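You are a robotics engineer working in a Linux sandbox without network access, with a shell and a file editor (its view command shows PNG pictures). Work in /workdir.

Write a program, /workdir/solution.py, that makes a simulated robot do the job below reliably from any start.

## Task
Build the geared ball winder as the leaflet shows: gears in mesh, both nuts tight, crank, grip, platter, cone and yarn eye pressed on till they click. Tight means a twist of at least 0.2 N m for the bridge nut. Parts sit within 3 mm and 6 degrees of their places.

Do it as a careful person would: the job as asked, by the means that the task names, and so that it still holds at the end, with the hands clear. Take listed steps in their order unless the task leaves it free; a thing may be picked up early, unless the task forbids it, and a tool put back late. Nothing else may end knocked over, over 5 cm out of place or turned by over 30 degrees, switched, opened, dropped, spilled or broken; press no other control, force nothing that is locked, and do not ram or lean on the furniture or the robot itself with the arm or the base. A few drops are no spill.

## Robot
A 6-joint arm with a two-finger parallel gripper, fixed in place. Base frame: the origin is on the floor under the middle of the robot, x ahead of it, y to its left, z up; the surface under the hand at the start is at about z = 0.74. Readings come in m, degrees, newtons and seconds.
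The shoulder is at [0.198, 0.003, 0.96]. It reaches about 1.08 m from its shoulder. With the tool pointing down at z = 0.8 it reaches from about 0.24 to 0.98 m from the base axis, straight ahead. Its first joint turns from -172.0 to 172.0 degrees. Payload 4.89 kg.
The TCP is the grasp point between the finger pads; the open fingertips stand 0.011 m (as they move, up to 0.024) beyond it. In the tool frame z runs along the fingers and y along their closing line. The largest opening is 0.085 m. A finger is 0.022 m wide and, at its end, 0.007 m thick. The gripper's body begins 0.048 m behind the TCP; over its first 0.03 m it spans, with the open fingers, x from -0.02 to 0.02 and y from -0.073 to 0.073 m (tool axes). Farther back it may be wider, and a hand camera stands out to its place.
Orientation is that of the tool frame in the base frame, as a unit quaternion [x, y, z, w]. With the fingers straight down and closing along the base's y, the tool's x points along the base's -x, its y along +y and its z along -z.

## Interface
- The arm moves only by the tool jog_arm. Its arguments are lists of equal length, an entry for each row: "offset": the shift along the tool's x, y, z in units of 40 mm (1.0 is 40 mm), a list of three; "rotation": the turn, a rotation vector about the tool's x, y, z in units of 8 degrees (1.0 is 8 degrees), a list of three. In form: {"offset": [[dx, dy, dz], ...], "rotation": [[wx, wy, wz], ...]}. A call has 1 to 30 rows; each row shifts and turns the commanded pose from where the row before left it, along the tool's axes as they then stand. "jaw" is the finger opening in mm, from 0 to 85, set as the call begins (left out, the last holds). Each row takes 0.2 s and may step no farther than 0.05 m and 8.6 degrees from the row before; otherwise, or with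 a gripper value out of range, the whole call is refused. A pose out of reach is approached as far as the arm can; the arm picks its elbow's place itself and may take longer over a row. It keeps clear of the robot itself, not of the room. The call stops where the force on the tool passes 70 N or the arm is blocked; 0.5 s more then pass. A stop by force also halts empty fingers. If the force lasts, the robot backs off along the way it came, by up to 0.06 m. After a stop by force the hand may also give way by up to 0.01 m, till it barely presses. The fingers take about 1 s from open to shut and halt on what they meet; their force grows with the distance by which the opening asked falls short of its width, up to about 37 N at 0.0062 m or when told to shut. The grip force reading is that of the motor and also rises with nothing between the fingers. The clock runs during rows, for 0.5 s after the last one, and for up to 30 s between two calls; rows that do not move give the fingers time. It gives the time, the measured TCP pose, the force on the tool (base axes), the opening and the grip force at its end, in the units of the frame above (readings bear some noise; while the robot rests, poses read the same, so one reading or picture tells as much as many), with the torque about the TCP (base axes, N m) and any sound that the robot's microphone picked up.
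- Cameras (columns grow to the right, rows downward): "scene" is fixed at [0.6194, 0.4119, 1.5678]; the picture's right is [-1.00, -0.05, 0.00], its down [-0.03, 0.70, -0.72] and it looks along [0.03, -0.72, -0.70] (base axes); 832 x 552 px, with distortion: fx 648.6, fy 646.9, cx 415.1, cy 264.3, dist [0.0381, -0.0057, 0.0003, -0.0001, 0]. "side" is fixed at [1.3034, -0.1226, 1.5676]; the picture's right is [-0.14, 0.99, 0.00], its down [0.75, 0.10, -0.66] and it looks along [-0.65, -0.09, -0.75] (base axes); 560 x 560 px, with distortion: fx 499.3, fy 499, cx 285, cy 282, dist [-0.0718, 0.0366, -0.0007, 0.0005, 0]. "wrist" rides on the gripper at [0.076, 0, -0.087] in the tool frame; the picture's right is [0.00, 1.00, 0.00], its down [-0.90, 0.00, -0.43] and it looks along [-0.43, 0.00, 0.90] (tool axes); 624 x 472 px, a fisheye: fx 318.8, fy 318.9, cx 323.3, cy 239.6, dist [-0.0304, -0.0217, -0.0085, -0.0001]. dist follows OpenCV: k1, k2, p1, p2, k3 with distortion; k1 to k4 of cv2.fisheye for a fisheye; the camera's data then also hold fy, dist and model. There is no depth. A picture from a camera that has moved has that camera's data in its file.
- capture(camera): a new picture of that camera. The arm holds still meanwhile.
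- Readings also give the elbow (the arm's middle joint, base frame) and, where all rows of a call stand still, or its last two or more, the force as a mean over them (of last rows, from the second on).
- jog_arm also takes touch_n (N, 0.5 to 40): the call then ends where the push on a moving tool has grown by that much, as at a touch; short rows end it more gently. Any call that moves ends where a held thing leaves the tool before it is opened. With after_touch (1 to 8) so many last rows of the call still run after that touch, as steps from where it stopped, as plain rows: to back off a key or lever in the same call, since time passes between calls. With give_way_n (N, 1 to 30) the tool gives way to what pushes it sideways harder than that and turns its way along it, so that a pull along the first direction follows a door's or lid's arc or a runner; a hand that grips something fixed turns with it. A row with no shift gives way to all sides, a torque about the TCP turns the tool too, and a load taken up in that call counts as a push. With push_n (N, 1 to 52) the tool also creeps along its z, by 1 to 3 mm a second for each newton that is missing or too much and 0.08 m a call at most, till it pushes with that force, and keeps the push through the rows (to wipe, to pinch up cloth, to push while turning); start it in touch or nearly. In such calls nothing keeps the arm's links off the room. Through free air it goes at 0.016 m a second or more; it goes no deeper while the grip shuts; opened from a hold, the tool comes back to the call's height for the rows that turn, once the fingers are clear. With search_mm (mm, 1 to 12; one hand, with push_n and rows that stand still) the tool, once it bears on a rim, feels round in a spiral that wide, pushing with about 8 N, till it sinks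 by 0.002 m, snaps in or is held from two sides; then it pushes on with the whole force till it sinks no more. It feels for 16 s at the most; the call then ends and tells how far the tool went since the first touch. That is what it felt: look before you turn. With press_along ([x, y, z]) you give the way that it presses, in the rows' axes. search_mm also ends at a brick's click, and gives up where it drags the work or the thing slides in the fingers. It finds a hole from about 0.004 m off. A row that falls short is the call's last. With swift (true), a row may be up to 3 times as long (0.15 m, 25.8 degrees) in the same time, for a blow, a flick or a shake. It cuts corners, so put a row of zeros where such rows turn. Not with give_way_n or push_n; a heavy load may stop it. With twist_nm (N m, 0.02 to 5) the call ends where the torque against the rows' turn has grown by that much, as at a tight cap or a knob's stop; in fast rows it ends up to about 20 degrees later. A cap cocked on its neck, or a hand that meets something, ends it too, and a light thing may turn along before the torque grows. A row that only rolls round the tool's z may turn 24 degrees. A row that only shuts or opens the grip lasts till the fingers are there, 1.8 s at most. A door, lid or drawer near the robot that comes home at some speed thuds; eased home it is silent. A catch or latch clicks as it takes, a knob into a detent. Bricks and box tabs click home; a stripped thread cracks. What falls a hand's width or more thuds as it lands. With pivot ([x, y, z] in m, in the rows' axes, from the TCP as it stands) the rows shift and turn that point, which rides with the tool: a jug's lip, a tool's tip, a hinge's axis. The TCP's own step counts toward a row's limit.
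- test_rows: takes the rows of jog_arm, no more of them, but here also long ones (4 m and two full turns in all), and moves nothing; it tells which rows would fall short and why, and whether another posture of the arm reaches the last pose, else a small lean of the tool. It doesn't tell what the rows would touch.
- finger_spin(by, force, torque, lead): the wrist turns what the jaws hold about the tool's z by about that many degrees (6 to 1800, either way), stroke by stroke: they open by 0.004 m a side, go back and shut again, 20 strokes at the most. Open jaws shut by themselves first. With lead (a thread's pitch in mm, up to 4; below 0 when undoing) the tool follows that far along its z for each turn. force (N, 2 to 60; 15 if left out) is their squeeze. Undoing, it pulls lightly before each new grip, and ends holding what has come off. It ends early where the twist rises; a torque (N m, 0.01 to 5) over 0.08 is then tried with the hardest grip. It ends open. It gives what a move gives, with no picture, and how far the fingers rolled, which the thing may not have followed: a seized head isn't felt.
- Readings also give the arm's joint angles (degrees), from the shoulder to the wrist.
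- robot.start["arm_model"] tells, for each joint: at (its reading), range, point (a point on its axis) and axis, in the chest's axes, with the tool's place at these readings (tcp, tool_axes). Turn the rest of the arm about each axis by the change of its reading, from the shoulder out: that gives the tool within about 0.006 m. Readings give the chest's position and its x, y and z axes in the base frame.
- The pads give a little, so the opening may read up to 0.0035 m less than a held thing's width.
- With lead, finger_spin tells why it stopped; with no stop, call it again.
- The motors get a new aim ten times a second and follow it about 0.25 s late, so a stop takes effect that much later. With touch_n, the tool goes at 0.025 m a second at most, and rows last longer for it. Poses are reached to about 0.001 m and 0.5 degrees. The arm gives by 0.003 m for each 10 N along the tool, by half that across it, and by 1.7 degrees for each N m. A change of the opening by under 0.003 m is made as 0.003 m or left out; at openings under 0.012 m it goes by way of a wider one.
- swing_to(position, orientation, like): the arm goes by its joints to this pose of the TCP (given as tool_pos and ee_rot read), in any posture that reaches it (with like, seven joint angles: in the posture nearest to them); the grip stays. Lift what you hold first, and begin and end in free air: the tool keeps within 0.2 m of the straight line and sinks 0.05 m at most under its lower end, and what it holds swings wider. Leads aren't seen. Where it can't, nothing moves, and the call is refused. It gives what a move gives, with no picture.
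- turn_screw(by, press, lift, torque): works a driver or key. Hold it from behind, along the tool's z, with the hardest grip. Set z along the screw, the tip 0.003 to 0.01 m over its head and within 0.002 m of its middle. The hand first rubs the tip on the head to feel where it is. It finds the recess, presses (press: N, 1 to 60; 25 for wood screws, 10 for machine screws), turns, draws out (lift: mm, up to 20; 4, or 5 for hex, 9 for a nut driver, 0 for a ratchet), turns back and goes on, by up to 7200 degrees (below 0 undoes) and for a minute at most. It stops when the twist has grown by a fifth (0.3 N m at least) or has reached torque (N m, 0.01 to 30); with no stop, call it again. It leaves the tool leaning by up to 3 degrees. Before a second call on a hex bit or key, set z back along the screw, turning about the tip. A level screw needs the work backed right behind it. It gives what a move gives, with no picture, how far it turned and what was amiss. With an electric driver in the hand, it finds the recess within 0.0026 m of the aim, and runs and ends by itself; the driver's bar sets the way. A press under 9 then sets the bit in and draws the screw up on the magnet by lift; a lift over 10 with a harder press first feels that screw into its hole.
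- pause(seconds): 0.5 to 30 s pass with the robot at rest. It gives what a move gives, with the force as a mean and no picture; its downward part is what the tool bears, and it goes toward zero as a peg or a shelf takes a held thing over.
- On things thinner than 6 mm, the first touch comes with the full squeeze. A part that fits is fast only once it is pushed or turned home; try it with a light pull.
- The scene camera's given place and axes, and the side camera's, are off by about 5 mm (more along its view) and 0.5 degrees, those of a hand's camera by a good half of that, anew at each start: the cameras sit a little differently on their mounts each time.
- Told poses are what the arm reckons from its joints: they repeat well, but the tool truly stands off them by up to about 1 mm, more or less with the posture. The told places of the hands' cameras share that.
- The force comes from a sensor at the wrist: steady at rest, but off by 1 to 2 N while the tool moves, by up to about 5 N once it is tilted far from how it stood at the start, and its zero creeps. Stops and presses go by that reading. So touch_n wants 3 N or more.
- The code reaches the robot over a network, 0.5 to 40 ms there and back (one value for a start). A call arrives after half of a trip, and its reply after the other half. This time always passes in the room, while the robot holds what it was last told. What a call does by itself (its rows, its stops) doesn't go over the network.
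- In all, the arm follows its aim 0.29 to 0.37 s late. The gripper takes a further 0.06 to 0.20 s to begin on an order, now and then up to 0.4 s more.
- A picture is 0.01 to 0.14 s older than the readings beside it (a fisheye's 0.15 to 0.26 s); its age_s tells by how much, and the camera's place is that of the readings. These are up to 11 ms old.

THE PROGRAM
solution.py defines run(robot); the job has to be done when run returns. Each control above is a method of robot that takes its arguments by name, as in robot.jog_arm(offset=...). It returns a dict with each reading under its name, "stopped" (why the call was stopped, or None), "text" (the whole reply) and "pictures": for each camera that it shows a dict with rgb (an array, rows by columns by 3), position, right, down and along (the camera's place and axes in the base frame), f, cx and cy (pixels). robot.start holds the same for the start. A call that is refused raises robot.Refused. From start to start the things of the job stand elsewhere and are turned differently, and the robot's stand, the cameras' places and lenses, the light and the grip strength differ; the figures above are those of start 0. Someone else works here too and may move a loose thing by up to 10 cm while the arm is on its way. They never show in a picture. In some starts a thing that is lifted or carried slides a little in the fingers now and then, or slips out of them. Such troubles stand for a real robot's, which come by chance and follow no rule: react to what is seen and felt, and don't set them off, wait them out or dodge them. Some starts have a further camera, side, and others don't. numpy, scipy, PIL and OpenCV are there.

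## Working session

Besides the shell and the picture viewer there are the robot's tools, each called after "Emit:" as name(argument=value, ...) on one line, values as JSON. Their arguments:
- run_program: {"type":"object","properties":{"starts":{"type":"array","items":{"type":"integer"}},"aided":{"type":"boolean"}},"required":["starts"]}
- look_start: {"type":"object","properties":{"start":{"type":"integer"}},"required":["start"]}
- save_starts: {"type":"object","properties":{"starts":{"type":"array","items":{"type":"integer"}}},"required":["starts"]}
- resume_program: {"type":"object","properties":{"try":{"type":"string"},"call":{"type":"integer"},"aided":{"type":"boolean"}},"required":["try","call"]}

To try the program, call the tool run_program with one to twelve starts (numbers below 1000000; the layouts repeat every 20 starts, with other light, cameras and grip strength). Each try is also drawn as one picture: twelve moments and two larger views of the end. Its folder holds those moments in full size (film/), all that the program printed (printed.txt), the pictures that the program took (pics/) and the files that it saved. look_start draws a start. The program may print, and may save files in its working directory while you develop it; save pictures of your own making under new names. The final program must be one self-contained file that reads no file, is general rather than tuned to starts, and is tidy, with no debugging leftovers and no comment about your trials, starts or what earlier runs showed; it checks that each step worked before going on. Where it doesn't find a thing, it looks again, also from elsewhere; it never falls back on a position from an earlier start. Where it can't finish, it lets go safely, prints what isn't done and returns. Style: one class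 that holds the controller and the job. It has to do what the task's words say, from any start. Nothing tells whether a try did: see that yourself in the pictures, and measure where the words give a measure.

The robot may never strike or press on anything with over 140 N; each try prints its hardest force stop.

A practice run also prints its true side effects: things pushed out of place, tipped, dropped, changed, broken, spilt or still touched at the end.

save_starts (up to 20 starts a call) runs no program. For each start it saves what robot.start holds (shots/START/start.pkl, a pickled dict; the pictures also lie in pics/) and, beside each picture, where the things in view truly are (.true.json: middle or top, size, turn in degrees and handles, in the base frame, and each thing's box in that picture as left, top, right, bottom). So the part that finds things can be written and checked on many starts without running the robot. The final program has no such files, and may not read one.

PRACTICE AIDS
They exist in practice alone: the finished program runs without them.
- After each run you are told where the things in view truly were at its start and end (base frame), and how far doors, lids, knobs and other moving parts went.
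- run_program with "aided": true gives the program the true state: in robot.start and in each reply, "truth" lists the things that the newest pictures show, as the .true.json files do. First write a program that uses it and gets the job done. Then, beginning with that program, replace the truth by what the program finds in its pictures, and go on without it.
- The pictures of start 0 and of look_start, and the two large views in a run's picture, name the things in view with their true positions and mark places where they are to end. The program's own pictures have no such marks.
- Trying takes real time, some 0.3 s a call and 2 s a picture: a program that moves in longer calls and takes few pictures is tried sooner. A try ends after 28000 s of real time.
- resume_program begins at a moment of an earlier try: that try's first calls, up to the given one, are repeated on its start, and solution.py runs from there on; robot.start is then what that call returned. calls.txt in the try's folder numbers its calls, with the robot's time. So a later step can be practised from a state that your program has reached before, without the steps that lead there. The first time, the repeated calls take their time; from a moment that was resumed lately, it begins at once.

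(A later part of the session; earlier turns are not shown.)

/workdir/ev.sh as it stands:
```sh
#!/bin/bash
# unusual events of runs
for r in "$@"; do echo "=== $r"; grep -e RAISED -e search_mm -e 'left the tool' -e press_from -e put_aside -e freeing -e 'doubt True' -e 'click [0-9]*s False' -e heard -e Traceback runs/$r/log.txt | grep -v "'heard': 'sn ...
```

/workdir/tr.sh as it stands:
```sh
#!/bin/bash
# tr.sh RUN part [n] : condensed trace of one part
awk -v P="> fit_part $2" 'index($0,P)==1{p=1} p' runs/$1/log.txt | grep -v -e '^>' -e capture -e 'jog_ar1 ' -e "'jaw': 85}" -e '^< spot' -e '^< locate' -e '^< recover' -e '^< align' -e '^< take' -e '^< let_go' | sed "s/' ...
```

Emit:
run_program(starts=[403,412,416,404,409,414,408,417,423,407])

```text
start 403: the program ran to its end; ended at 2239 s after 1449 calls; force stops 0; side effects: none; picture: runs/041_start403/film.png
truly, at the start (base frame, m): large gear middle [0.618, -0.021, 0.766], turned 58.0 degrees; middle gear middle [0.64, -0.138, 0.754], turned -135.0 degrees; small gear middle [0.728, -0.2, 0.766], turned 38.0 degrees; gear bridge middle [0.817, -0.074, 0.76], turned -135.0 degrees; bridge spacer middle [0.519, -0.196, 0.755], turned -73.0 degrees; bridge spacer middle [0.498, -0.121, 0.755], turned -71.0 degrees; guide pillar middle [0.301, -0.647, 0.792], turned -135.0 degrees; bridge nut middle [0.411, -0.278, 0.756], turned -153.0 degrees; bridge nut middle [0.465, -0.18, 0.756], turned -49.0 degrees; winder crank middle [0.211, -0.486, 0.761], turned 105.0 degrees; crank grip middle [0.172, -0.552, 0.76], turned -87.0 degrees; cone platter middle [0.343, -0.464, 0.758], turned -57.0 degrees; winding cone middle [0.426, -0.751, 0.761], turned -103.0 degrees; yarn eye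 middle [0.295, -0.398, 0.756], turned 141.0 degrees; ball winder base middle [0.538, -0.318, 0.777], turned -135.0 degrees; ball winder kit board middle [0.506, -0.286, 0.753], turned -135.0 degrees
truly, at the end (base frame, m): large gear middle [0.58, -0.276, 0.789], turned 33.0 degrees; middle gear middle [0.53, -0.325, 0.777], turned -101.0 degrees; small gear middle [0.501, -0.355, 0.789], turned 15.0 degrees; gear bridge middle [0.532, -0.325, 0.787], turned -135.0 degrees; bridge spacer middle [0.571, -0.364, 0.776], turned -89.0 degrees; bridge spacer middle [0.492, -0.286, 0.776], turned -91.0 degrees; guide pillar middle [0.427, -0.353, 0.795], turned -121.0 degrees; bridge nut middle [0.571, -0.364, 0.799], turned 165.0 degrees; bridge nut middle [0.491, -0.285, 0.799], turned -105.0 degrees; winder crank middle [0.596, -0.259, 0.81], turned -134.0 degrees; crank grip middle [0.616, -0.239, 0.827], turned -56.0 degrees; cone platter middle [0.501, -0.355, 0.808], turned -25.0 degrees; winding cone middle [0.499, -0.357, 0.846], turned -134.0 degrees; yarn eye middle [0.427, -0.353, 0.845], turned 46.0 degrees; ball winder base middle [0.538, -0.318, 0.777], turned -135.0 degrees; ball winder kit board middle [0.506, -0.286, 0.753], turned -135.0 degrees
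built

start 412: the program ran to its end; ended at 1337 s after 610 calls; force stops 0; side effects: none; picture: runs/041_start412/film.png
truly, at the start (base frame, m): large gear middle [0.88, -0.201, 0.766], turned -135.0 degrees; middle gear middle [0.72, -0.083, 0.754], turned 18.0 degrees; small gear middle [0.817, -0.077, 0.766], turned -29.0 degrees; gear bridge middle [0.958, -0.074, 0.76], turned -135.0 degrees; bridge spacer middle [0.577, -0.182, 0.755], turned -17.0 degrees; bridge spacer middle [0.841, -0.3, 0.755], turned 145.0 degrees; guide pillar middle [0.442, -0.647, 0.792], turned -135.0 degrees; bridge nut middle [0.645, -0.203, 0.756], turned -78.0 degrees; bridge nut middle [0.525, -0.278, 0.756], turned 122.0 degrees; winder crank middle [0.473, -0.432, 0.761], turned -135.0 degrees; crank grip middle [0.358, -0.532, 0.76], turned -124.0 degrees; cone platter middle [0.516, -0.571, 0.758], turned -87.0 degrees; winding cone middle [0.408, -0.415, 0.769], turned 24.0 degrees; yarn eye middle [0.438, -0.506, 0.756], turned 84.0 degrees
truly, at the end (base frame, m): large gear middle [0.721, -0.276, 0.789], turned -147.0 degrees; middle gear middle [0.672, -0.325, 0.777], turned 57.0 degrees; small gear middle [0.642, -0.355, 0.789], turned -46.0 degrees; gear bridge middle [0.672, -0.325, 0.787], turned -134.0 degrees; bridge spacer middle [0.633, -0.285, 0.776], turned -32.0 degrees; bridge spacer middle [0.713, -0.365, 0.776], turned 128.0 degrees; guide pillar middle [0.568, -0.353, 0.795], turned -105.0 degrees; bridge nut middle [0.633, -0.285, 0.799], turned -109.0 degrees; bridge nut middle [0.712, -0.364, 0.799], turned 104.0 degrees; winder crank middle [0.738, -0.259, 0.81], turned -135.0 degrees; crank grip middle [0.758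, -0.239, 0.827], turned -178.0 degrees; cone platter middle [0.642, -0.355, 0.808], turned -70.0 degrees; winding cone middle [0.64, -0.357, 0.846], turned -134.0 degrees; yarn eye middle [0.568, -0.353, 0.845], turned 45.0 degrees
built

start 416: the program ran to its end; ended at 1389 s after 657 calls; force stops 0; side effects: none; picture: runs/041_start416/film.png
truly, at the start (base frame, m): large gear middle [0.845, -0.166, 0.766], turned -135.0 degrees; middle gear middle [0.746, -0.102, 0.754], turned -135.0 degrees; small gear middle [0.806, -0.069, 0.766], turned 137.0 degrees; gear bridge middle [0.923, -0.039, 0.76], turned -135.0 degrees; bridge spacer middle [0.791, -0.283, 0.755], turned 129.0 degrees; bridge spacer middle [0.426, -0.261, 0.755], turned 114.0 degrees; guide pillar middle [0.407, -0.611, 0.792], turned -135.0 degrees; bridge nut middle [0.603, -0.116, 0.756], turned -57.0 degrees; bridge nut middle [0.655, -0.09, 0.756], turned -101.0 degrees; winder crank middle [0.328, -0.402, 0.761], turned -132.0 degrees; crank grip middle [0.274, -0.489, 0.76], turned -97.0 degrees; cone platter middle [0.391, -0.487, 0.758], turned 125.0 degrees; winding cone middle [0.34, -0.603, 0.767], turned 113.0 degrees; yarn eye middle [0.403, -0.366, 0.756], turned -160.0 degrees
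truly, at the end (base frame, m): large gear middle [0.686, -0.241, 0.789], turned -148.0 degrees; middle gear middle [0.636, -0.29, 0.777], turned -101.0 degrees; small gear middle [0.607, -0.32, 0.789], turned 103.0 degrees; gear bridge middle [0.637, -0.29, 0.787], turned -135.0 degrees; bridge spacer middle [0.677, -0.329, 0.776], turned 115.0 degrees; bridge spacer middle [0.598, -0.25, 0.776], turned 113.0 degrees; guide pillar middle [0.532, -0.318, 0.795], turned -108.0 degrees; bridge nut middle [0.597, -0.25, 0.799], turned -77.0 degrees; bridge nut middle [0.677, -0.329, 0.799], turned -127.0 degrees; winder crank middle [0.703, -0.224, 0.81], turned -136.0 degrees; crank grip middle [0.724, -0.205, 0.827], turned -171.0 degrees; cone platter middle [0.607, -0.32, 0.808], turned 139.0 degrees; winding cone middle [0.605, -0.322, 0.846], turned -136.0 degrees; yarn eye middle [0.532, -0.318, 0.845], turned -135.0 degrees
built

start 404: the program ran to its end; ended at 1332 s after 648 calls; force stops 0; side effects: none; picture: runs/041_start404/film.png
truly, at the start (base frame, m): large gear middle [0.81, -0.13, 0.766], turned -135.0 degrees; middle gear middle [0.678, -0.024, 0.754], turned 81.0 degrees; small gear middle [0.73, 0.033, 0.766], turned 54.0 degrees; gear bridge middle [0.887, -0.003, 0.76], turned -135.0 degrees; bridge spacer middle [0.652, -0.353, 0.755], turned -117.0 degrees; bridge spacer middle [0.583, -0.114, 0.755], turned 50.0 degrees; guide pillar middle [0.371, -0.576, 0.792], turned -135.0 degrees; bridge nut middle [0.723, -0.279, 0.756], turned 24.0 degrees; bridge nut middle [0.459, -0.191, 0.756], turned 105.0 degrees; winder crank middle [0.326, -0.338, 0.761], turned 60.0 degrees; crank grip middle [0.321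, -0.458, 0.76], turned -110.0 degrees; cone platter middle [0.463, -0.432, 0.758], turned 16.0 degrees; winding cone middle [0.263, -0.409, 0.77], turned 56.0 degrees; yarn eye middle [0.402, -0.346, 0.756], turned -179.0 degrees; ball winder kit board middle [0.576, -0.215, 0.753], turned -135.0 degrees; ball winder base middle [0.608, -0.247, 0.777], turned -135.0 degrees
truly, at the end (base frame, m): large gear middle [0.651, -0.206, 0.789], turned -147.0 degrees; middle gear middle [0.602, -0.255, 0.777], turned 102.0 degrees; small gear middle [0.572, -0.285, 0.789], turned 15.0 degrees; gear bridge middle [0.601, -0.254, 0.787], turned -135.0 degrees; bridge spacer middle [0.562, -0.215, 0.776], turned -100.0 degrees; bridge spacer middle [0.642, -0.294, 0.776], turned 39.0 degrees; guide pillar middle [0.497, -0.283, 0.795], turned -106.0 degrees; bridge nut middle [0.562, -0.215, 0.799], turned -20.0 degrees; bridge nut middle [0.641, -0.294, 0.799], turned 74.0 degrees; winder crank middle [0.667, -0.189, 0.81], turned -135.0 degrees; crank grip middle [0.688, -0.169, 0.827], turned 140.0 degrees; cone platter middle [0.572, -0.285, 0.808], turned 31.0 degrees; winding cone middle [0.57, -0.287, 0.846], turned -135.0 degrees; yarn eye middle [0.497, -0.283, 0.845], turned 45.0 degrees; ball winder kit board middle [0.576, -0.216, 0.753], turned -135.0 degrees; ball winder base middle [0.608, -0.248, 0.777], turned -135.0 degrees
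built

start 409: the program ran to its end; ended at 1321 s after 648 calls; force stops 0; side effects: none; picture: runs/041_start409/film.png
truly, at the start (base frame, m): large gear middle [0.808, -0.24, 0.766], turned 132.0 degrees; middle gear middle [0.711, -0.209, 0.754], turned -135.0 degrees; small gear middle [0.816, -0.055, 0.766], turned 58.0 degrees; gear bridge middle [0.887, -0.145, 0.76], turned -135.0 degrees; bridge spacer middle [0.66, -0.489, 0.755], turned 124.0 degrees; bridge spacer middle [0.629, -0.206, 0.755], turned -20.0 degrees; guide pillar middle [0.371, -0.718, 0.792], turned -135.0 degrees; bridge nut middle [0.573, -0.231, 0.756], turned 75.0 degrees; bridge nut middle [0.425, -0.347, 0.756], turned -157.0 degrees; winder crank middle [0.311, -0.444, 0.761], turned 167.0 degrees; crank grip middle [0.282, -0.531, 0.76], turned 105.0 degrees; cone platter middle [0.442, -0.644, 0.758], turned 111.0 degrees; winding cone middle [0.236, -0.733, 0.761], turned -97.0 degrees; yarn eye middle [0.38, -0.537, 0.756], turned 10.0 degrees
truly, at the end (base frame, m): large gear middle [0.651, -0.347, 0.789], turned 116.0 degrees; middle gear middle [0.602, -0.396, 0.777], turned -101.0 degrees; small gear middle [0.571, -0.427, 0.789], turned 15.0 degrees; gear bridge middle [0.601, -0.396, 0.787], turned -135.0 degrees; bridge spacer middle [0.641, -0.436, 0.776], turned 126.0 degrees; bridge spacer middle [0.563, -0.357, 0.776], turned -59.0 degrees; guide pillar middle [0.497, -0.425, 0.795], turned -122.0 degrees; bridge nut middle [0.562, -0.356, 0.799], turned 14.0 degrees; bridge nut middle [0.641, -0.436, 0.799], turned 167.0 degrees; winder crank middle [0.668, -0.331, 0.81], turned -136.0 degrees; crank grip middle [0.688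, -0.311, 0.827], turned 126.0 degrees; cone platter middle [0.571, -0.427, 0.808], turned 140.0 degrees; winding cone middle [0.569, -0.429, 0.846], turned -136.0 degrees; yarn eye middle [0.497, -0.425, 0.845], turned 45.0 degrees
built

start 414: the program ran to its end; ended at 1345 s after 611 calls; force stops 0; side effects: none; picture: runs/041_start414/film.png
truly, at the start (base frame, m): large gear middle [0.896, -0.183, 0.766], turned 43.0 degrees; middle gear middle [0.766, -0.102, 0.754], turned -16.0 degrees; small gear middle [0.832, -0.002, 0.766], turned 77.0 degrees; gear bridge middle [0.958, -0.074, 0.76], turned -135.0 degrees; bridge spacer middle [0.734, -0.16, 0.755], turned 95.0 degrees; bridge spacer middle [0.655, -0.147, 0.755], turned 1.0 degrees; guide pillar middle [0.442, -0.647, 0.792], turned -135.0 degrees; bridge nut middle [0.591, -0.225, 0.756], turned 151.0 degrees; bridge nut middle [0.758, -0.384, 0.756], turned 119.0 degrees; winder crank middle [0.347, -0.397, 0.761], turned 161.0 degrees; crank grip middle [0.431, -0.458, 0.76], turned -122.0 degrees; cone platter middle [0.354, -0.585, 0.758], turned -24.0 degrees; winding cone middle [0.477, -0.705, 0.767], turned -175.0 degrees; yarn eye middle [0.468, -0.407, 0.756], turned 179.0 degrees; ball winder kit board middle [0.647, -0.286, 0.753], turned -135.0 degrees; ball winder base middle [0.679, -0.318, 0.777], turned -135.0 degrees
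truly, at the end (base frame, m): large gear middle [0.722, -0.276, 0.789], turned 32.0 degrees; middle gear middle [0.673, -0.325, 0.777], turned 11.0 degrees; small gear middle [0.642, -0.355, 0.789], turned 45.0 degrees; gear bridge middle [0.672, -0.325, 0.787], turned -135.0 degrees; bridge spacer middle [0.712, -0.365, 0.776], turned 79.0 degrees; bridge spacer middle [0.633, -0.285, 0.776], turned -13.0 degrees; guide pillar middle [0.568, -0.353, 0.795], turned -106.0 degrees; bridge nut middle [0.712, -0.364, 0.799], turned 139.0 degrees; bridge nut middle [0.633, -0.285, 0.799], turned 103.0 degrees; winder crank middle [0.739, -0.259, 0.81], turned -136.0 degrees; crank grip middle [0.759, -0.24, 0.827], turned 163.0 degrees; cone platter middle [0.642, -0.355, 0.808], turned 5.0 degrees; winding cone middle [0.64, -0.357, 0.846], turned -136.0 degrees; yarn eye middle [0.568, -0.353, 0.845], turned 45.0 degrees; ball winder kit board middle [0.647, -0.286, 0.753], turned -135.0 degrees; ball winder base middle [0.679, -0.318, 0.777], turned -135.0 degrees
built

start 408: the program ran to its end; ended at 1344 s after 611 calls; force stops 0; side effects: none; picture: runs/041_start408/film.png
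truly, at the start (base frame, m): large gear middle [0.916, -0.237, 0.766], turned -135.0 degrees; middle gear middle [0.811, -0.147, 0.754], turned -173.0 degrees; small gear middle [0.853, -0.02, 0.766], turned 110.0 degrees; gear bridge middle [0.994, -0.109, 0.76], turned -135.0 degrees; bridge spacer middle [0.641, -0.258, 0.755], turned 132.0 degrees; bridge spacer middle [0.618, -0.233, 0.755], turned -118.0 degrees; guide pillar middle [0.478, -0.682, 0.792], turned -135.0 degrees; bridge nut middle [0.605, -0.314, 0.756], turned -130.0 degrees; bridge nut middle [0.549, -0.321, 0.756], turned 118.0 degrees; winder crank middle [0.518, -0.472, 0.761], turned 94.0 degrees; crank grip middle [0.409, -0.419, 0.76], turned 149.0 degrees; cone platter middle [0.535, -0.602, 0.758], turned -59.0 degrees; winding cone middle [0.408, -0.737, 0.759], turned -59.0 degrees; yarn eye middle [0.354, -0.549, 0.756], turned 66.0 degrees
truly, at the end (base frame, m): large gear middle [0.757, -0.311, 0.789], turned -135.0 degrees; middle gear middle [0.707, -0.361, 0.777], turned -146.0 degrees; small gear middle [0.677, -0.39, 0.789], turned 74.0 degrees; gear bridge middle [0.707, -0.36, 0.787], turned -135.0 degrees; bridge spacer middle [0.668, -0.321, 0.776], turned 129.0 degrees; bridge spacer middle [0.747, -0.4, 0.776], turned -130.0 degrees; guide pillar middle [0.603, -0.388, 0.795], turned -108.0 degrees; bridge nut middle [0.747, -0.4, 0.799], turned -137.0 degrees; bridge nut middle [0.668, -0.321, 0.799], turned 102.0 degrees; winder crank middle [0.774, -0.294, 0.81], turned -135.0 degrees; crank grip middle [0.794, -0.274, 0.827], turned -167.0 degrees; cone platter middle [0.677, -0.39, 0.808], turned -43.0 degrees; winding cone middle [0.675, -0.392, 0.846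], turned -135.0 degrees; yarn eye middle [0.603, -0.388, 0.845], turned 45.0 degrees
built

start 417: the program ran to its end; ended at 1324 s after 608 calls; force stops 0; side effects: none; picture: runs/041_start417/film.png
truly, at the start (base frame, m): large gear middle [0.801, -0.182, 0.766], turned 33.0 degrees; middle gear middle [0.711, -0.138, 0.754], turned -135.0 degrees; small gear middle [0.757, -0.058, 0.766], turned 172.0 degrees; gear bridge middle [0.887, -0.074, 0.76], turned -135.0 degrees; bridge spacer middle [0.518, -0.271, 0.755], turned 134.0 degrees; bridge spacer middle [0.646, -0.431, 0.755], turned -114.0 degrees; guide pillar middle [0.371, -0.647, 0.792], turned -135.0 degrees; bridge nut middle [0.651, -0.114, 0.756], turned -174.0 degrees; bridge nut middle [0.439, -0.304, 0.756], turned -135.0 degrees; winder crank middle [0.403, -0.546, 0.761], turned 165.0 degrees; crank grip middle [0.328, -0.433, 0.76], turned 167.0 degrees; cone platter middle [0.499, -0.512, 0.758], turned -135.0 degrees; winding cone middle [0.447, -0.682, 0.765], turned 23.0 degrees; yarn eye middle [0.282, -0.455, 0.756], turned -154.0 degrees
truly, at the end (base frame, m): large gear middle [0.651, -0.276, 0.789], turned 21.0 degrees; middle gear middle [0.602, -0.325, 0.777], turned -101.0 degrees; small gear middle [0.572, -0.355, 0.789], turned 135.0 degrees; gear bridge middle [0.601, -0.325, 0.787], turned -135.0 degrees; bridge spacer middle [0.641, -0.364, 0.776], turned 130.0 degrees; bridge spacer middle [0.563, -0.285, 0.776], turned -112.0 degrees; guide pillar middle [0.497, -0.353, 0.795], turned -109.0 degrees; bridge nut middle [0.641, -0.364, 0.799], turned 132.0 degrees; bridge nut middle [0.562, -0.285, 0.799], turned -136.0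 degrees; winder crank middle [0.668, -0.259, 0.81], turned -136.0 degrees; crank grip middle [0.688, -0.239, 0.827], turned 161.0 degrees; cone platter middle [0.572, -0.355, 0.808], turned -121.0 degrees; winding cone middle [0.57, -0.357, 0.846], turned -136.0 degrees; yarn eye middle [0.497, -0.353, 0.845], turned 45.0 degrees
built

start 423: the program ran to its end; ended at 2051 s after 1281 calls; force stops 0; side effects: none; picture: runs/041_start423/film.png
truly, at the start (base frame, m): large gear middle [0.618, -0.021, 0.766], turned 58.0 degrees; middle gear middle [0.64, -0.138, 0.754], turned -135.0 degrees; small gear middle [0.728, -0.2, 0.766], turned 38.0 degrees; gear bridge middle [0.817, -0.074, 0.76], turned -135.0 degrees; bridge spacer middle [0.519, -0.197, 0.755], turned -73.0 degrees; bridge spacer middle [0.498, -0.122, 0.755], turned -72.0 degrees; guide pillar middle [0.301, -0.647, 0.792], turned -135.0 degrees; bridge nut middle [0.411, -0.278, 0.756], turned -153.0 degrees; bridge nut middle [0.465, -0.18, 0.756], turned -49.0 degrees; winder crank middle [0.211, -0.487, 0.761], turned 105.0 degrees; crank grip middle [0.172, -0.552, 0.76], turned -87.0 degrees; cone platter middle [0.343, -0.465, 0.758], turned -57.0 degrees; winding cone middle [0.425, -0.751, 0.761], turned -103.0 degrees; yarn eye middle [0.295, -0.398, 0.756], turned 141.0 degrees; ball winder kit board middle [0.506, -0.286, 0.753], turned -135.0 degrees; ball winder base middle [0.537, -0.318, 0.777], turned -135.0 degrees
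truly, at the end (base frame, m): large gear middle [0.58, -0.276, 0.789], turned 32.0 degrees; middle gear middle [0.531, -0.325, 0.777], turned -100.0 degrees; small gear middle [0.501, -0.356, 0.789], turned 14.0 degrees; gear bridge middle [0.53, -0.325, 0.787], turned -135.0 degrees; bridge spacer middle [0.492, -0.286, 0.776], turned -90.0 degrees; bridge spacer middle [0.571, -0.365, 0.776], turned -90.0 degrees; guide pillar middle [0.301, -0.653, 0.793], turned -120.0 degrees; bridge nut middle [0.57, -0.365, 0.799], turned 164.0 degrees; bridge nut middle [0.491, -0.286, 0.799], turned -106.0 degrees; winder crank middle [0.596, -0.26, 0.81], turned -136.0 degrees; crank grip middle [0.617, -0.24, 0.827], turned -71.0 degrees; cone platter middle [0.501, -0.356, 0.808], turned -28.0 degrees; winding cone middle [0.499, -0.358, 0.846], turned -131.0 degrees; yarn eye middle [0.295, -0.398, 0.756], turned 141.0 degrees; ball winder kit board middle [0.506, -0.286, 0.753], turned -135.0 degrees; ball winder base middle [0.538, -0.318, 0.777], turned -135.0 degrees
ocate
    raise LookupError(f"the {part.name} was not found")
LookupError: the pillar was not found

start 407: the program ran to its end; ended at 1266 s after 604 calls; force stops 0; side effects: none; picture: runs/041_start407/film.png
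truly, at the start (base frame, m): large gear middle [0.739, -0.201, 0.766], turned -135.0 degrees; middle gear middle [0.658, -0.143, 0.754], turned 149.0 degrees; small gear middle [0.631, -0.04, 0.766], turned -158.0 degrees; gear bridge middle [0.817, -0.074, 0.76], turned -135.0 degrees; bridge spacer middle [0.373, -0.246, 0.755], turned -125.0 degrees; bridge spacer middle [0.481, -0.191, 0.755], turned -135.0 degrees; guide pillar middle [0.301, -0.647, 0.792], turned -135.0 degrees; bridge nut middle [0.441, -0.212, 0.756], turned 71.0 degrees; bridge nut middle [0.521, -0.114, 0.756], turned 49.0 degrees; winder crank middle [0.344, -0.472, 0.761], turned -120.0 degrees; crank grip middle [0.251, -0.354, 0.76], turned 130.0 degrees; cone platter middle [0.39, -0.6, 0.758], turned 70.0 degrees; winding cone middle [0.291, -0.536, 0.77], turned 135.0 degrees; yarn eye middle [0.25, -0.628, 0.756], turned 106.0 degrees; ball winder kit board middle [0.506, -0.286, 0.753], turned -135.0 degrees; ball winder base middle [0.538, -0.318, 0.777], turned -135.0 degrees
truly, at the end (base frame, m): large gear middle [0.58, -0.276, 0.789], turned -134.0 degrees; middle gear middle [0.53, -0.325, 0.777], turned -168.0 degrees; small gear middle [0.501, -0.356, 0.789], turned 165.0 degrees; gear bridge middle [0.531, -0.326, 0.787], turned -135.0 degrees; bridge spacer middle [0.571, -0.365, 0.776], turned -123.0 degrees; bridge spacer middle [0.492, -0.285, 0.776], turned -146.0 degrees; guide pillar middle [0.426, -0.353, 0.795], turned -121.0 degrees; bridge nut middle [0.491, -0.285, 0.799], turned 11.0 degrees; bridge nut middle [0.57, -0.365, 0.799], turned -19.0 degrees; winder crank middle [0.597, -0.259, 0.81], turned -135.0 degrees; crank grip middle [0.617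, -0.239, 0.827], turned 140.0 degrees; cone platter middle [0.501, -0.356, 0.808], turned 102.0 degrees; winding cone middle [0.499, -0.358, 0.846], turned -135.0 degrees; yarn eye middle [0.426, -0.353, 0.845], turned -134.0 degrees; ball winder kit board middle [0.506, -0.286, 0.753], turned -135.0 degrees; ball winder base middle [0.538, -0.318, 0.777], turned -135.0 degrees
built
```

```bash
cd /workdir && W=170 ./tr.sh 041_start423 cone 400 | grep -v "test:" | grep -E '^<|RAISED|stopped' | head -50; echo; N=20 W=150 ./ev.sh 041_start403
```

```text
< confirm 32s True 0.93 [361.98 260.12  -5.67] tilt90.8 yaw31.8  
< freeing 2s w46 o62 lean 0 cost 5.0 [338.19  28.78   2.33] tilt90.8 yaw-28.2 
< close_on 9s  sup 0.97
< check_hand 4s in_hand [-13.     0.07  11.57] axis[ 1.   -0.    0.02] x-90.4 sup 0.91  n43 
  #350 t918 j30  p[341.7  74.1  77.7] F[-0.2 -0.9 -1.3] g7.7 stopped in row 25: the held thing left the tool
< confirm 38s True 0.86 [376.89 -14.42   2.81] tilt97.1 yaw27.4  
< righting 77s 62 leans 20 62 cost 11.3 [320.86  -0.04 -14.9 ] tilt15.3 yaw165.3 
< close_on 10s  sup 0.96
< check_hand 3s in_hand [-11.16   0.15  15.21] axis[ 0.97 -0.01 -0.23] x95.3 sup 0.89  n43 
< check_hand 5s in_hand [-11.27   0.22  15.14] axis[ 0.97 -0.01 -0.23] x95.2 sup 0.89  n43 
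  #384 t1001 j7 {'touch_n': 3} p[319.5   7.7   1.9] F[1.  0.4 0.5] g44.5 stopped in row 7: TOUCH
< confirm 19s True 0.83 [320.48   0.45 -20.97] tilt0.0 yaw172.5  
< top_grasp 0s 53 
< refit_placed 1s crank [-59.52   0.21  28.36] tilt0.0 yaw179.8 0.75 0.75 n1 
< true_up 9s [-59.52   0.21  28.36] tilt0.0 yaw179.8  
< close_on 9s  sup 0.82
< check_hand 6s in_hand [-9.54  0.18 83.89] axis[-0.01 -0.   -1.  ] x-0.1 sup 0.90  n43 
< check_hand 15s in_hand [-9.34 -0.61 84.86] axis[ 0.    0.01 -1.  ] x-0.5 sup 0.82  n85 
< hover 25s  
  #422 t1067 j11 {'touch_n': 6} p[ 61.8  -0.1 119.7] F[-0.2 -0.5  0.7] g35.8 stopped in row 11: TOUCH
< insert 3s over 2.0 [52.92 -0.49 34.78] tilt0.3 yaw0.1 
< press_till_click 6s True 
< check_seat 6s doubt False off [ 0.1  0.2 -0.7] turned 1.0 [52.57  0.22 32.15] tilt0.8 yaw1.0  sup 0.75 0.77 0.78 0.43 0.40
< fit_part 296s  
< confirm 14s True 0.89 [413.54 -78.92 -11.54] tilt82.8 yaw-29.7  
< righting 57s 42 leans 20 63 cost 10.8 [360.06 -59.53 -21.02] tilt0.0 yaw-135.4 
< close_on 6s  sup 0.94
< check_hand 2s in_hand [-21.39   0.02  27.11] axis[ 0.9  -0.   -0.44] x-8.5 sup 0.79  n43 
< check_hand 3s in_hand [-21.46   0.1   27.11] axis[ 0.9  -0.01 -0.43] x-8.7 sup 0.85  n43 
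  #633 t1135 j6 {'touch_n': 3} p[371.3 -49.8  10.7] F[2.3 2.2 0.6] g25.6 stopped in row 6: TOUCH
< confirm 10s True 0.97 [360.39 -59.36 -21.02] tilt0.0 yaw-133.8  
< top_grasp 0s 42 
< close_on 6s  sup 0.96
< check_hand 4s in_hand [-0.59  0.21 41.27] axis[ 0. -0. -1.] x29.9 sup 0.78  n43 
< check_hand 3s in_hand [-0.59  0.21 41.31] axis[-0. -0. -1.] x29.9 sup 0.78  n43 
< refit_placed 0s crank [-59.31   0.05  28.36] tilt0.0 yaw-180.0 0.78 0.78 n1 
< hover 17s  
  #666 t1191 j11 {'touch_n': 6} p[-111.2    0.4   80.9] F[ 0.2 -0.4  1.3] g25.6 stopped in row 11: TOUCH
< insert 2s over 1.8 [-111.61    0.88   39.63] tilt0.2 yaw-90.0 
< press_till_click 5s True 
< check_seat 2s doubt False off [-0.1 -0.3  1.9] turned 0.5 [-111.17    0.33   39.73] tilt0.5 yaw-90.6  sup 0.89 0.90 0.89 0.89 0.24
< fit_part 145s  
< confirm 42s True 0.55 [464.37  79.03  51.34] tilt149.7 yaw-41.6  
< freeing 2s w12 o28 lean 0 cost 16.7 [329.64   7.86  53.99] tilt149.7 yaw138.4 
< close_on RAISED RuntimeError('the pillar is not where it was') ['0.12']
< confirm 13s True 0.52 [411.62  72.15 -20.95] tilt0.0 yaw138.7  
< top_grasp 0s 28 
< close_on 7s  sup 0.40 0.31
  #708 t1286 j7 {'touch_n': 8} p[407.8  73.9  49.5] F[3.6 1.2 2.4] g11.5 stopped in row 3: TOUCH
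< confirm 22s False 0.48 [398.82  72.18 -20.36] tilt5.6 yaw141.2  

=== 041_start403
< hover RAISED RuntimeError('there is no room for the hand at the place of the bridge') []
< hover RAISED RuntimeError('there is no room for the hand at the place of the bridge') []
> put_aside
< put_aside 4s  
> freeing cone
< freeing 4s w46 o62 lean 0 cost 5.0 [338.74  29.62   2.34] tilt91.3 yaw-28.0 
> freeing pillar
< freeing 1s w12 o28 lean 0 cost 16.2 [329.34   9.47  53.94] tilt149.8 yaw135.6 
< close_on RAISED RuntimeError('the pillar is not where it was') ['0.20']
< locate RAISED LookupError('the pillar was not found') []
> freeing pillar
< freeing 1s w12 o28 lean 0 cost 14.6 [313.3  -26.8   56.95] tilt154.5 yaw-44.9 
< close_on RAISED RuntimeError('the pillar was not caught well') ['0.48']
```

View /workdir/runs/041_start423/film.png

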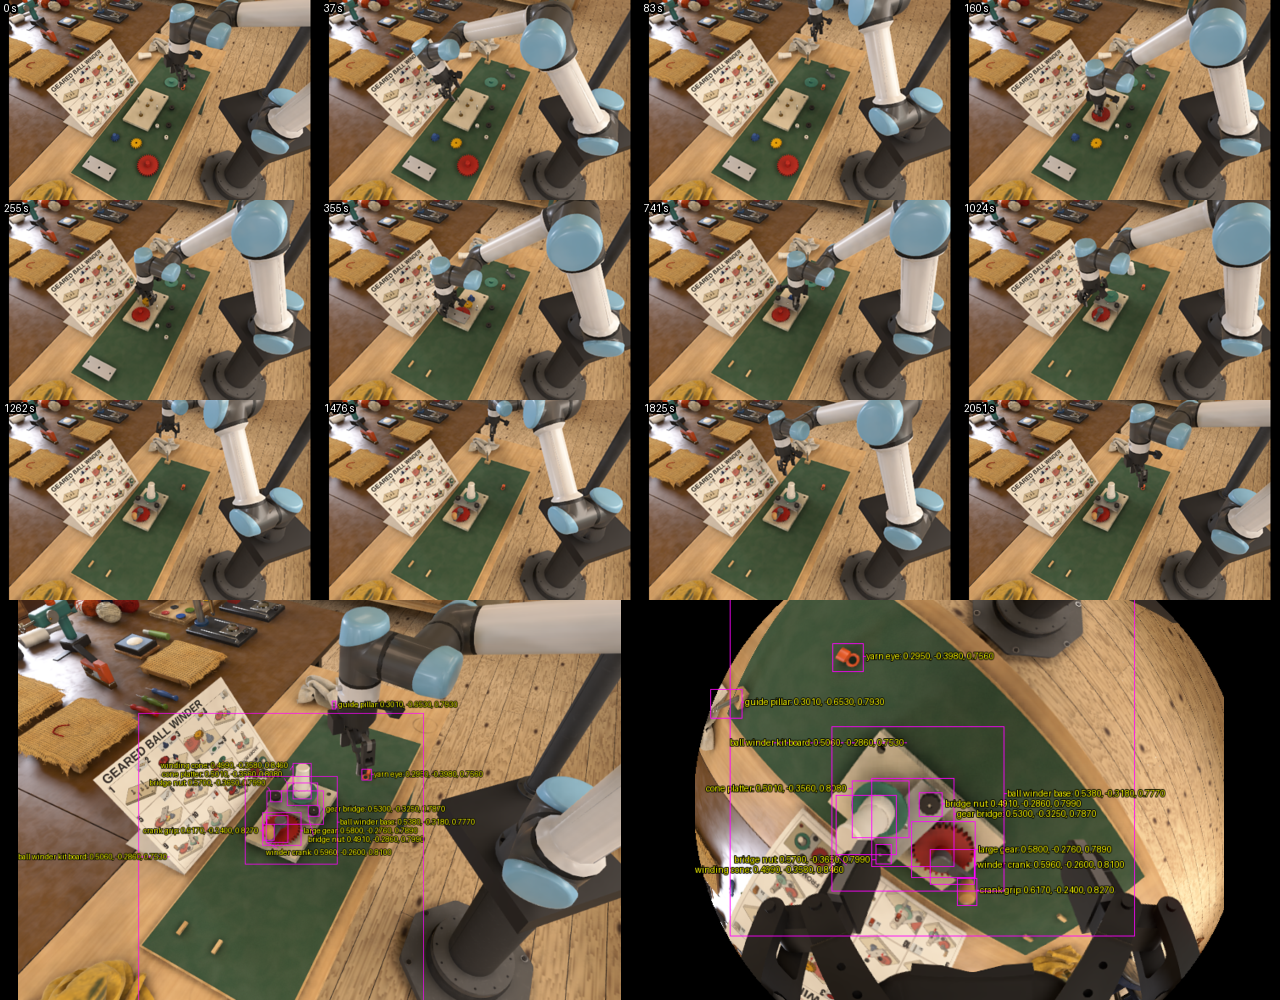

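```bash
cd /workdir && W=150 ./tr.sh 041_start403 cone 60 | grep -v "test:" | head -44; echo; W=150 ./tr.sh 041_start423 cone 60 | grep -v "test:" | sed -n 4,26p; grep -E "^< (confirm|survey)" runs/041_start403/log.txt | grep -E "\[ *(39|40|41|46)[0-9]\." | head
```

```text
  #319 t829 j5 {'jaw': 85.0} p[-60.2  -1.3  93. ] F[ 0.3  1.3 -0.6] g84.8   
  #321 t835 j26  p[399.  232.4  97.3] F[ 0.6  1.3 -0.5] g84.8   
  #325 t839 j13  p[380.6 236.6  97. ] F[ 0.9  0.6 -0.7] g84.8   
< confirm 22s True 0.93 [361.64 261.52  -5.66] tilt91.3 yaw32.0  
< freeing 4s w46 o62 lean 0 cost 5.0 [338.74  29.62   2.34] tilt91.3 yaw-28.0 
  #328 t852 j4 {'jaw': 62.0} p[380.4 236.7  96.9] F[ 1.   0.6 -0.5] g62.1   
  #330 t853 j2  p[368.1 250.6  44.6] F[ 0.6  0.6 -0.2] g62.1   
  #334 t857 j10 {'touch_n': 7} p[368.4 251.2   5.2] F[0.3 0.9 0.1] g62.1   
  #335 t860 j7 {'jaw': 0} p[368.4 251.3   5.4] F[0.3 0.8 0. ] g44.4   
< close_on 8s  sup 0.97
  #336 t862 j4 {'touch_n': 8} p[368.2 250.9  25.5] F[ 0.4  0.7 -0.4] g44.4   
< check_hand 8s in_hand [-12.71  -0.04  11.76] axis[1.   0.   0.03] x-90.4 sup 0.88  n43 
  #340 t872 j30  p[333.3  18.4  79.2] F[ 0.9  0.9 -1. ] g44.4   4s
  #341 t874 j6  p[333.   18.3  26.5] F[1.6 0.3 0.4] g44.4   
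< check_hand 4s in_hand [-12.64   0.03  11.73] axis[1.   0.   0.03] x-90.5 sup 0.88  n43 
  #345 t880 j6 {'touch_n': 3} p[333.3  18.3  13.7] F[1.2 1.8 0.6] g44.4 stopped in row 6: TOUCH
  #346 t882 j4 {'jaw': 62.0} p[333.3  18.3  13.7] F[1.  1.7 0.2] g62.4   
  #347 t884 j4  p[333.3  18.6  53.3] F[ 0.3  1.1 -0.4] g62.4   
  #348 t885 j4 {'jaw': 85.0} p[333.3  18.6  53.3] F[ 0.5  0.9 -0.8] g85.2   
  #350 t887 j6  p[331.8  -3.1 104. ] F[ 1.4  1.  -0.5] g85.2   
  #354 t892 j13  p[314.1   1.9 104.6] F[ 0.1  0.8 -0.1] g85.2   
< confirm 8s True 0.94 [339.12  29.23   2.26] tilt91.2 yaw-28.1  
< righting 27s 62 leans 45 46 cost 9.7 [318.41  -7.81 -21.14] tilt0.0 yaw-45.2 
  #361 t902 j4 {'jaw': 62.0} p[314.2   2.  104.6] F[0.5 1.1 0.2] g62.4   
  #363 t905 j11  p[313.7 -17.4  40.9] F[1.7 1.5 0.8] g62.4   
  #367 t910 j10 {'touch_n': 7} p[327.7   7.8  12.9] F[0.9 1.6 1.4] g62.4   
  #368 t912 j7 {'jaw': 0} p[327.7   7.7  12.9] F[0.8 1.6 1.2] g44.4   
< close_on 10s  sup 0.91
  #369 t914 j4 {'touch_n': 8} p[327.7   7.8  33.1] F[1.  1.3 0.4] g44.4   
< check_hand 9s in_hand [-9.87 -0.03 25.85] axis[ 0.72  0.01 -0.69] x-74.5 sup 0.87  n43 
  #373 t922 j23  p[322.5   3.   15.2] F[ 0.6  0.7 -0.8] g44.4   4s
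< check_hand 8s in_hand [-9.89 -0.03 25.94] axis[ 0.72  0.01 -0.69] x-74.5 sup 0.86  n43 
  #377 t929 j7 {'touch_n': 3} p[322.6   3.6   4.1] F[0.6 0.  0.4] g44.4 stopped in row 7: TOUCH
  #380 t931 j4 {'jaw': 62.0} p[322.6   3.6   4.1] F[ 0.7 -0.1 -0.2] g62.4   
  #381 t933 j5  p[334.5  29.7  31.9] F[ 0.6  0.3 -1.4] g62.4   
  #382 t934 j3  p[334.5  29.3  52.1] F[ 0.6  0.5 -0.9] g62.4   
  #383 t936 j4 {'jaw': 85.0} p[334.4  29.4  52. ] F[ 0.7  0.6 -1. ] g85.2   
  #385 t940 j14  p[331.3  -2.9 127.1] F[0.5 1.1 0.2] g85.2   
  #389 t944 j13  p[313.4   1.9 126.7] F[ 1.2  0.8 -0.5] g85.2   
< confirm 11s True 0.87 [317.99  -6.68 -21.14] tilt0.0 yaw-37.5  
< top_grasp 0s 53 
  #393 t949 j10  p[-76.   12.7 140.3] F[ 0.4  0.9 -0.1] g85.2   
  #397 t954 j13  p[-96.2   5.4 140.1] F[0.8 0.3 0.4] g85.2   
< refit_placed 0s crank [-59.22   0.01  28.27] tilt0.0 yaw179.8 0.73 0.73 n1 

< confirm 32s True 0.93 [361.98 260.12  -5.67] tilt90.8 yaw31.8  
< freeing 2s w46 o62 lean 0 cost 5.0 [338.19  28.78   2.33] tilt90.8 yaw-28.2 
  #338 t898 j4 {'jaw': 62.0} p[381.3 236.5  96.6] F[-0.4 -0.6 -1.2] g62.1   
  #340 t899 j2  p[368.9 249.4  44. ] F[-0.4 -0.7 -0.6] g62.1   
  #344 t904 j10 {'touch_n': 7} p[369.  249.2   5.3] F[ 0.  -0.4 -0.9] g62.1   
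  #345 t907 j7 {'jaw': 0} p[369.  249.2   5.5] F[ 0.1 -0.5 -0.9] g44.5   
< close_on 9s  sup 0.97
  #346 t909 j5 {'touch_n': 8} p[368.9 249.   25.6] F[ 0.1 -0.6 -1.6] g44.5   
< check_hand 4s in_hand [-13.     0.07  11.57] axis[ 1.   -0.    0.02] x-90.4 sup 0.91  n43 
  #350 t918 j30  p[341.7  74.1  77.7] F[-0.2 -0.9 -1.3] g7.7 stopped in row 25: the held thing left the tool
  #351 t919 j2  p[341.5  73.9  77.7] F[-0.1 -0.9 -1.1] g0.0   
  #352 t920 j2  p[341.9  74.   87.8] F[ 0.1 -0.8 -0.9] g0.0   
  #353 t924 j8 {'jaw': 85.0} p[342.   74.1  87.8] F[-0.1 -0.8 -1. ] g85.1   
  #355 t926 j7  p[347.9  50.2 105.6] F[ 0.1 -0.6 -1.4] g85.1   
  #359 t931 j13  p[331.1  55.  104.1] F[-0.3 -1.1 -1. ] g85.1   
< confirm 38s True 0.86 [376.89 -14.42   2.81] tilt97.1 yaw27.4  
< righting 77s 62 leans 20 62 cost 11.3 [320.86  -0.04 -14.9 ] tilt15.3 yaw165.3 
  #366 t964 j4 {'jaw': 62.0} p[331.2  55.3 104.1] F[-0.2 -1.  -0.9] g62.4   
  #368 t971 j30  p[364.3  13.2  69.1] F[ 0.2 -0.7 -0.7] g62.4   
  #373 t977 j10 {'touch_n': 7} p[370.5   0.7  13.8] F[ 0.2 -0.7 -0.7] g62.4   
  #374 t979 j7 {'jaw': 0} p[370.4   0.6  13.9] F[ 0.1 -0.6 -0.8] g44.5   
< close_on 10s  sup 0.96
  #375 t981 j4 {'touch_n': 8} p[370.3   0.4  33.9] F[-0.1 -0.6 -1.4] g44.5   
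< confirm 20s True 0.87 [414.25 -78.3  -11.74] tilt81.8 yaw-61.7  
< confirm 68s True 0.55 [465.03  79.62  51.73] tilt149.8 yaw-44.4  
< confirm 63s False 0.36 [410.92  70.49 -15.5 ] tilt0.0 yaw134.7  
< confirm 17s False 0.49 [408.69  70.74 -21.05] tilt0.0 yaw133.9  
< confirm 27s True 0.59 [467.27  77.5   51.51] tilt154.5 yaw-44.9  
< confirm 8s True 0.63 [400.33  66.39 -18.5 ] tilt5.2 yaw134.9  
```

```bash
cd /workdir && cat src/e_find.py; sed -n '/^def kit_parts/,$p' src/b_kit.py
```

```text
    # ------------------------------------------------------------ finding the parts

    def on_board(self, point):
        x, y, _ = carried(inverse(self.board), point)
        return abs(x) < 440 and -220 < y < 130

    def floor(self, point):
        """The height of the base, the pillar's stand, the mat or the table, whichever lies under the point."""
        if np.all(np.abs(carried(inverse(self.board), point) - PILLAR_STAND)[:2] < 8):
            return self.board[2, 3] + PILLAR_STAND[2]
        if np.all(np.abs(carried(inverse(self.base), point)[:2]) < (120, 72)):
            return self.base[2, 3]
        return self.board[2, 3] + (MAT if self.on_board(point) else TABLE)

    def looks(self, part, pose):
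        """The (body, tint)s by which the part shows at this pose; first the one that tells its pose best."""
        if part.name != "pillar":
            return [(part.body, part.tint)]
        if pose[2, 2] < 0.9:
            return [(pillar_look(True), part.tint)]
        on_mat = self.floor(pose[:3, 3]) == self.board[2, 3] + MAT
        return [(body, TINTS["standing pillar"]) for body in [part.body] + [pillar_look(False)] * int(on_mat)]

    def refit(self, views, part, guess):
        """Fits a loose part to the views, and takes it as level, and on the floor, if it nearly is."""
        body = self.looks(part, guess)[0][0]
        pose = fit_pose(views, body, guess, (4, 4, 3, 5, 5, 8))
        axis, leeway = (pose[:3, 2] * (1, 1, 0), 8) if part.name == "pillar" and pose[2, 2] < 0.9 else (Z, 4)
        is_level = angle_between(pose[:3, 2], axis) < leeway
        if is_level:
            levelled = frame(pose[:3, 3], axis, pose[:3, 0])
            levelled[:3, 3] += carried(pose, body.middle) - carried(levelled, body.middle)
            pose = fit_pose(views, body, levelled, (2, 2, 1, 0, 0, 4), reaches=(3, 2))
        lift = lowest(part.body, pose) - self.floor(carried(pose, body.middle))
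        if abs(lift) < (leeway if is_level else 1.5):
            pose = fit_pose(views, body, shift(z=-lift) @ pose, (2, 2, 0, 0, 0, 2), reaches=(3, 2))
        return pose

    def has_room(self, part, pose):
        """Whether a loose part can lie at this pose: on its own pin, or else clear of its twin and of all fixed."""
        if length((pose - self.seat_of(part))[:2, 3]) < 3 and pose[2, 2] > 0.95:
            return True
        things = [(other.body, other.pose) for other in self.others(part) if other.placed or other.name == part.name]
        centre = carried(pose, [part.body.centre])
        if any(piece_distances(body, carried(inverse(at), centre)).min() < 1.5 for body, at in things):
            return False
        things += [(self.base_body, self.base), (self.room["board"], self.board), (self.room["table"], self.board)]
        return all(distance_between(part.body, pose, *thing, 0.0) > -4.5 for thing in things)

    def best_fit(self, views, part, guesses):
        """The agreement and pose of the best of the fits from these guesses that keeps about their height."""
        best = 0.0, guesses[0]
        for guess in guesses:
            pose = self.refit(views, part, guess)
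            rise = (carried(pose, part.body.middle) - carried(guess, part.body.middle))[2]
            if -10 < rise < 16 and self.has_room(part, pose):
                score = max(agreement(views, *look, pose) for look in self.looks(part, pose))
                unlikely = part.tipping > 60 and pose[2, 2] < 0.4
                best = max(best, (score * (0.85 if unlikely else 1), pose), key=first_of)
        return best

    def aloft(self, views, part, seed, rests):
        """Guesses at how a part lies that may have fallen on the winder, at any height and tipped in any way."""
        guesses = []
        for view in views:
            for flat in tint_matches(view, part, rests, seed, self.floor(seed), 1):
                raised = along_sight(views, view, part, flat)
                guesses += tint_matches(view, part, rests, carried(raised, part.body.middle),
                                        lowest(part.body, raised), 3)
        return guesses + [tint_fit(views, part, guess) for guess in guesses]

    def rocked_fit(self, views, part, best):
        """Betters a middling (agreement, pose) by guesses turned from it, as a part lies on an edge or on others."""
        longest = np.ptp(part.body.corners, axis=0).argmax()
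        for tips, rolls in ((12, 26), ()), ((7,), range(0, 360 if part.period > 30 else 1, 45)), ((4,), ()):
            score, pose = best
            if not 0.3 < score < 0.75:
                break
            centre = shift(*carried(pose, part.body.centre))
            about = inverse(centre) @ pose
            axes = [level(heading(pose[:3, 2] + 0.1 * pose[:3, 0]) + angle) for angle in (0, 90, 180, 270)]
            guesses = [centre @ turn(axis, tip) @ about for axis in axes for tip in tips]
            if part.toppled and len(views) > 1:
                guesses += [tint_fit(views, part, centre @ turn(pose[:3, longest], roll) @ about) for roll in rolls]
            best = max(best, self.best_fit(views, part, guesses), key=first_of)
            if best[0] < SEEN - 0.1:
                break
        return best

    def spot_at(self, part, views, seed, rests):
        """A list of the part's best (agreement, pose) about the seed, lying in one of these ways; it may be empty."""
        near = best_views(views, seed, part.body.radius)
        guesses = [guess for view in near[:2]
                   for guess in tint_matches(view, part, rests, seed, self.floor(seed), 1 + min(3, len(rests)))]
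        if not guesses:
            return []
        best = self.best_fit(near, part, guesses)
        at_winder = np.all(np.abs(carried(inverse(self.base), seed)[:2]) < np.add((130, 82), part.body.radius))
        for turns in rests, propped_turns(part.body, rests):
            if best[0] < 0.75 and at_winder and part.toppled and len(near) > 1:
                best = self.best_fit(near, part, [best[1]] + self.aloft(near[:2], part, seed, turns))
        return [self.rocked_fit(near, part, best)]

    def spot(self, part, views, centre, span):
        """Searches the views for the part within a span of the centre. Returns (agreement, pose)s, the best first."""
        grid = carried(self.board, level_grid(*span, 3.0) + (*carried(inverse(self.board), centre)[:2], MAT + 12))
        known = [other for other in self.others(part) if other.name == part.name or not other.doubtful]
        taken = [(other.body, other.pose) for other in known] + [(self.room["leaflet"], self.board)]
        seeds = [seed for seed in tint_peaks(views, part.body, part.tint, grid, 20)
                 if all(piece_distances(body, carried(inverse(pose), [seed])).min() > 1 for body, pose in taken)]
        found = []
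        if part.name == "pillar":
            for top in tint_peaks(views, pillar_look(False), TINTS["standing pillar"], grid + 67 * Z, 5):
                found.append(self.best_fit(best_views(views, top, 20), part, [shift(*top[:2], self.floor(top))]))
        for rests in [part.rests] if part.toppled else [part.rests[:1], part.rests[1:]]:
            for seed in seeds[:7]:
                found += self.spot_at(part, views, seed, rests)
                if found and found[-1][0] > 0.75:
                    break
            if any(score > SEEN for score, _ in found):
                break
        return sorted(found, key=first_of, reverse=True)

    def view_from(self, goal):
        """A picture from this tool pose, or None if the hand cannot be brought there."""
        self.ready_jaw(85)
        route = self.clearance(self.movers(goal)) >= 15 and self.reachable(goal) and self.clear_route(goal)
        if not route:
            return None
        self.follow(route)
        return self.look()

    def views_of(self, targets, distance, slant=15.0):
        """A picture of each target that the camera can be brought to, from the board's front if possible."""
        views = []
        for target in targets:
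            front = wrapped(heading(-self.board[:3, 1]) - heading(-target))
            ways = (front, slant), (0, slant), (0, 40), (-90, slant), (90, slant)
            views += itertools.islice(filter(None, (self.view_from(self.viewpoint(target, distance, *way))
                                                    for way in ways)), 1)
        return views

    def overview(self, wide=False):
        """Pictures of the board and the table about it; if wide, others that reach farther."""
        places = [(-130, -130), (-330, -130), (-340, 50), (-130, 40), (110, -130), (150, 40), (330, 50), (370, 215),
                  (500, 170), (500, 20), (490, -130), (320, -130)]
        if wide:
            places = [(x, y) for row, y in enumerate((-260, -80, 100, 250))
                      for x in range(-480, 641, 160)[::(-1) ** row] if y < 130 or abs(x) > 300]
        return self.views_of(carried(self.board, [(x, y, MAT) for x, y in places]), 250, 25 if wide else 15)

    def survey(self):
        """Notes where all the parts lie. The pillar is first looked for in its stand, when its turn comes."""
        pillar = self.named["pillar"]
        pillar.pose, pillar.doubtful = self.board @ shift(*PILLAR_STAND), True
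        views = self.overview()
        for part in sorted(self.parts, key=lambda part: -part.body.radius):
            if part is not pillar:
                found = self.spot(part, views, self.board[:3, 3], (640, 330))
                if found and found[0][0] > SEEN - 0.15:
                    score, part.pose = found[0]
                    part.doubtful = score < SEEN or angle_between(part.pose[:3, 2], Z) > 1

    def close_views(self, point, radius):
        """Two close pictures of a place, from different sides."""
        views, sides = [], []
        for distance, slant, side in itertools.product((175, 225), (25, 40, 10), (-45, 45, 0, -90, 90, -135, 135)):
            if len(views) < 2 and all(abs(wrapped(side - other)) > 60 for other in sides):
                view = self.view_from(self.viewpoint(point, distance + radius / 2, side, slant))
                if view:
                    views.append(view)
                    sides.append(side)
        return views

    def confirm(self, part, guess):
        """Seeks a loose part at and about this pose in close views. Returns its agreement, its pose and the views."""
        middle, known, part.pose = carried(guess, part.body.middle), part.pose, guess
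        try:
            views = [self.among_placed(view) for view in self.close_views(middle, part.body.radius)]
        finally:
            part.pose = known
        if not views:
            return 0.0, guess, views
        score, pose = self.best_fit(views, part, [guess])
        if score < 0.7 or part.toppled:
            score, pose = max([(score, pose)] + self.spot(part, views, middle, (130, 130)),
                              key=lambda fit: fit[0] - 0.1 * (length(carried(fit[1], part.body.middle) - middle) > 20))
        return score, pose, views

    def guesses_at(self, part):
        """Where a loose part may lie: where it last was, what looks like it about there, then all over the table."""
        searches = [(self.overview, self.board[:3, 3], (640, 330)),
                    (lambda: self.overview(wide=True), self.board[:3, 3], (760, 400))]
        if part.pose is not None:
            yield part.pose
            last = carried(part.pose, part.body.middle)
            around_it = [last + 70 * level(angle) for angle in (0, 120, 240)]
            searches.insert(0, (lambda: self.views_of(around_it, 240), last, (200, 200)))
        for pictures, centre, span in searches:
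            yield from (pose for score, pose in self.spot(part, pictures(), centre, span)[:3] if score > SEEN / 2)

    def locate(self, part, enough):
        """Notes where a loose part lies: the first place with enough agreement, or else the best of all."""
        best = 0.0, None, []
        for guess in self.guesses_at(part):
            best = max(best, self.confirm(part, guess), key=first_of)
            if best[0] > enough:
                break
        if best[0] < SEEN:
            part.toppled = True
            raise LookupError(f"the {part.name} was not found")
        _, part.pose, self.close_ups = best
        part.doubtful = part.toppled = False
```

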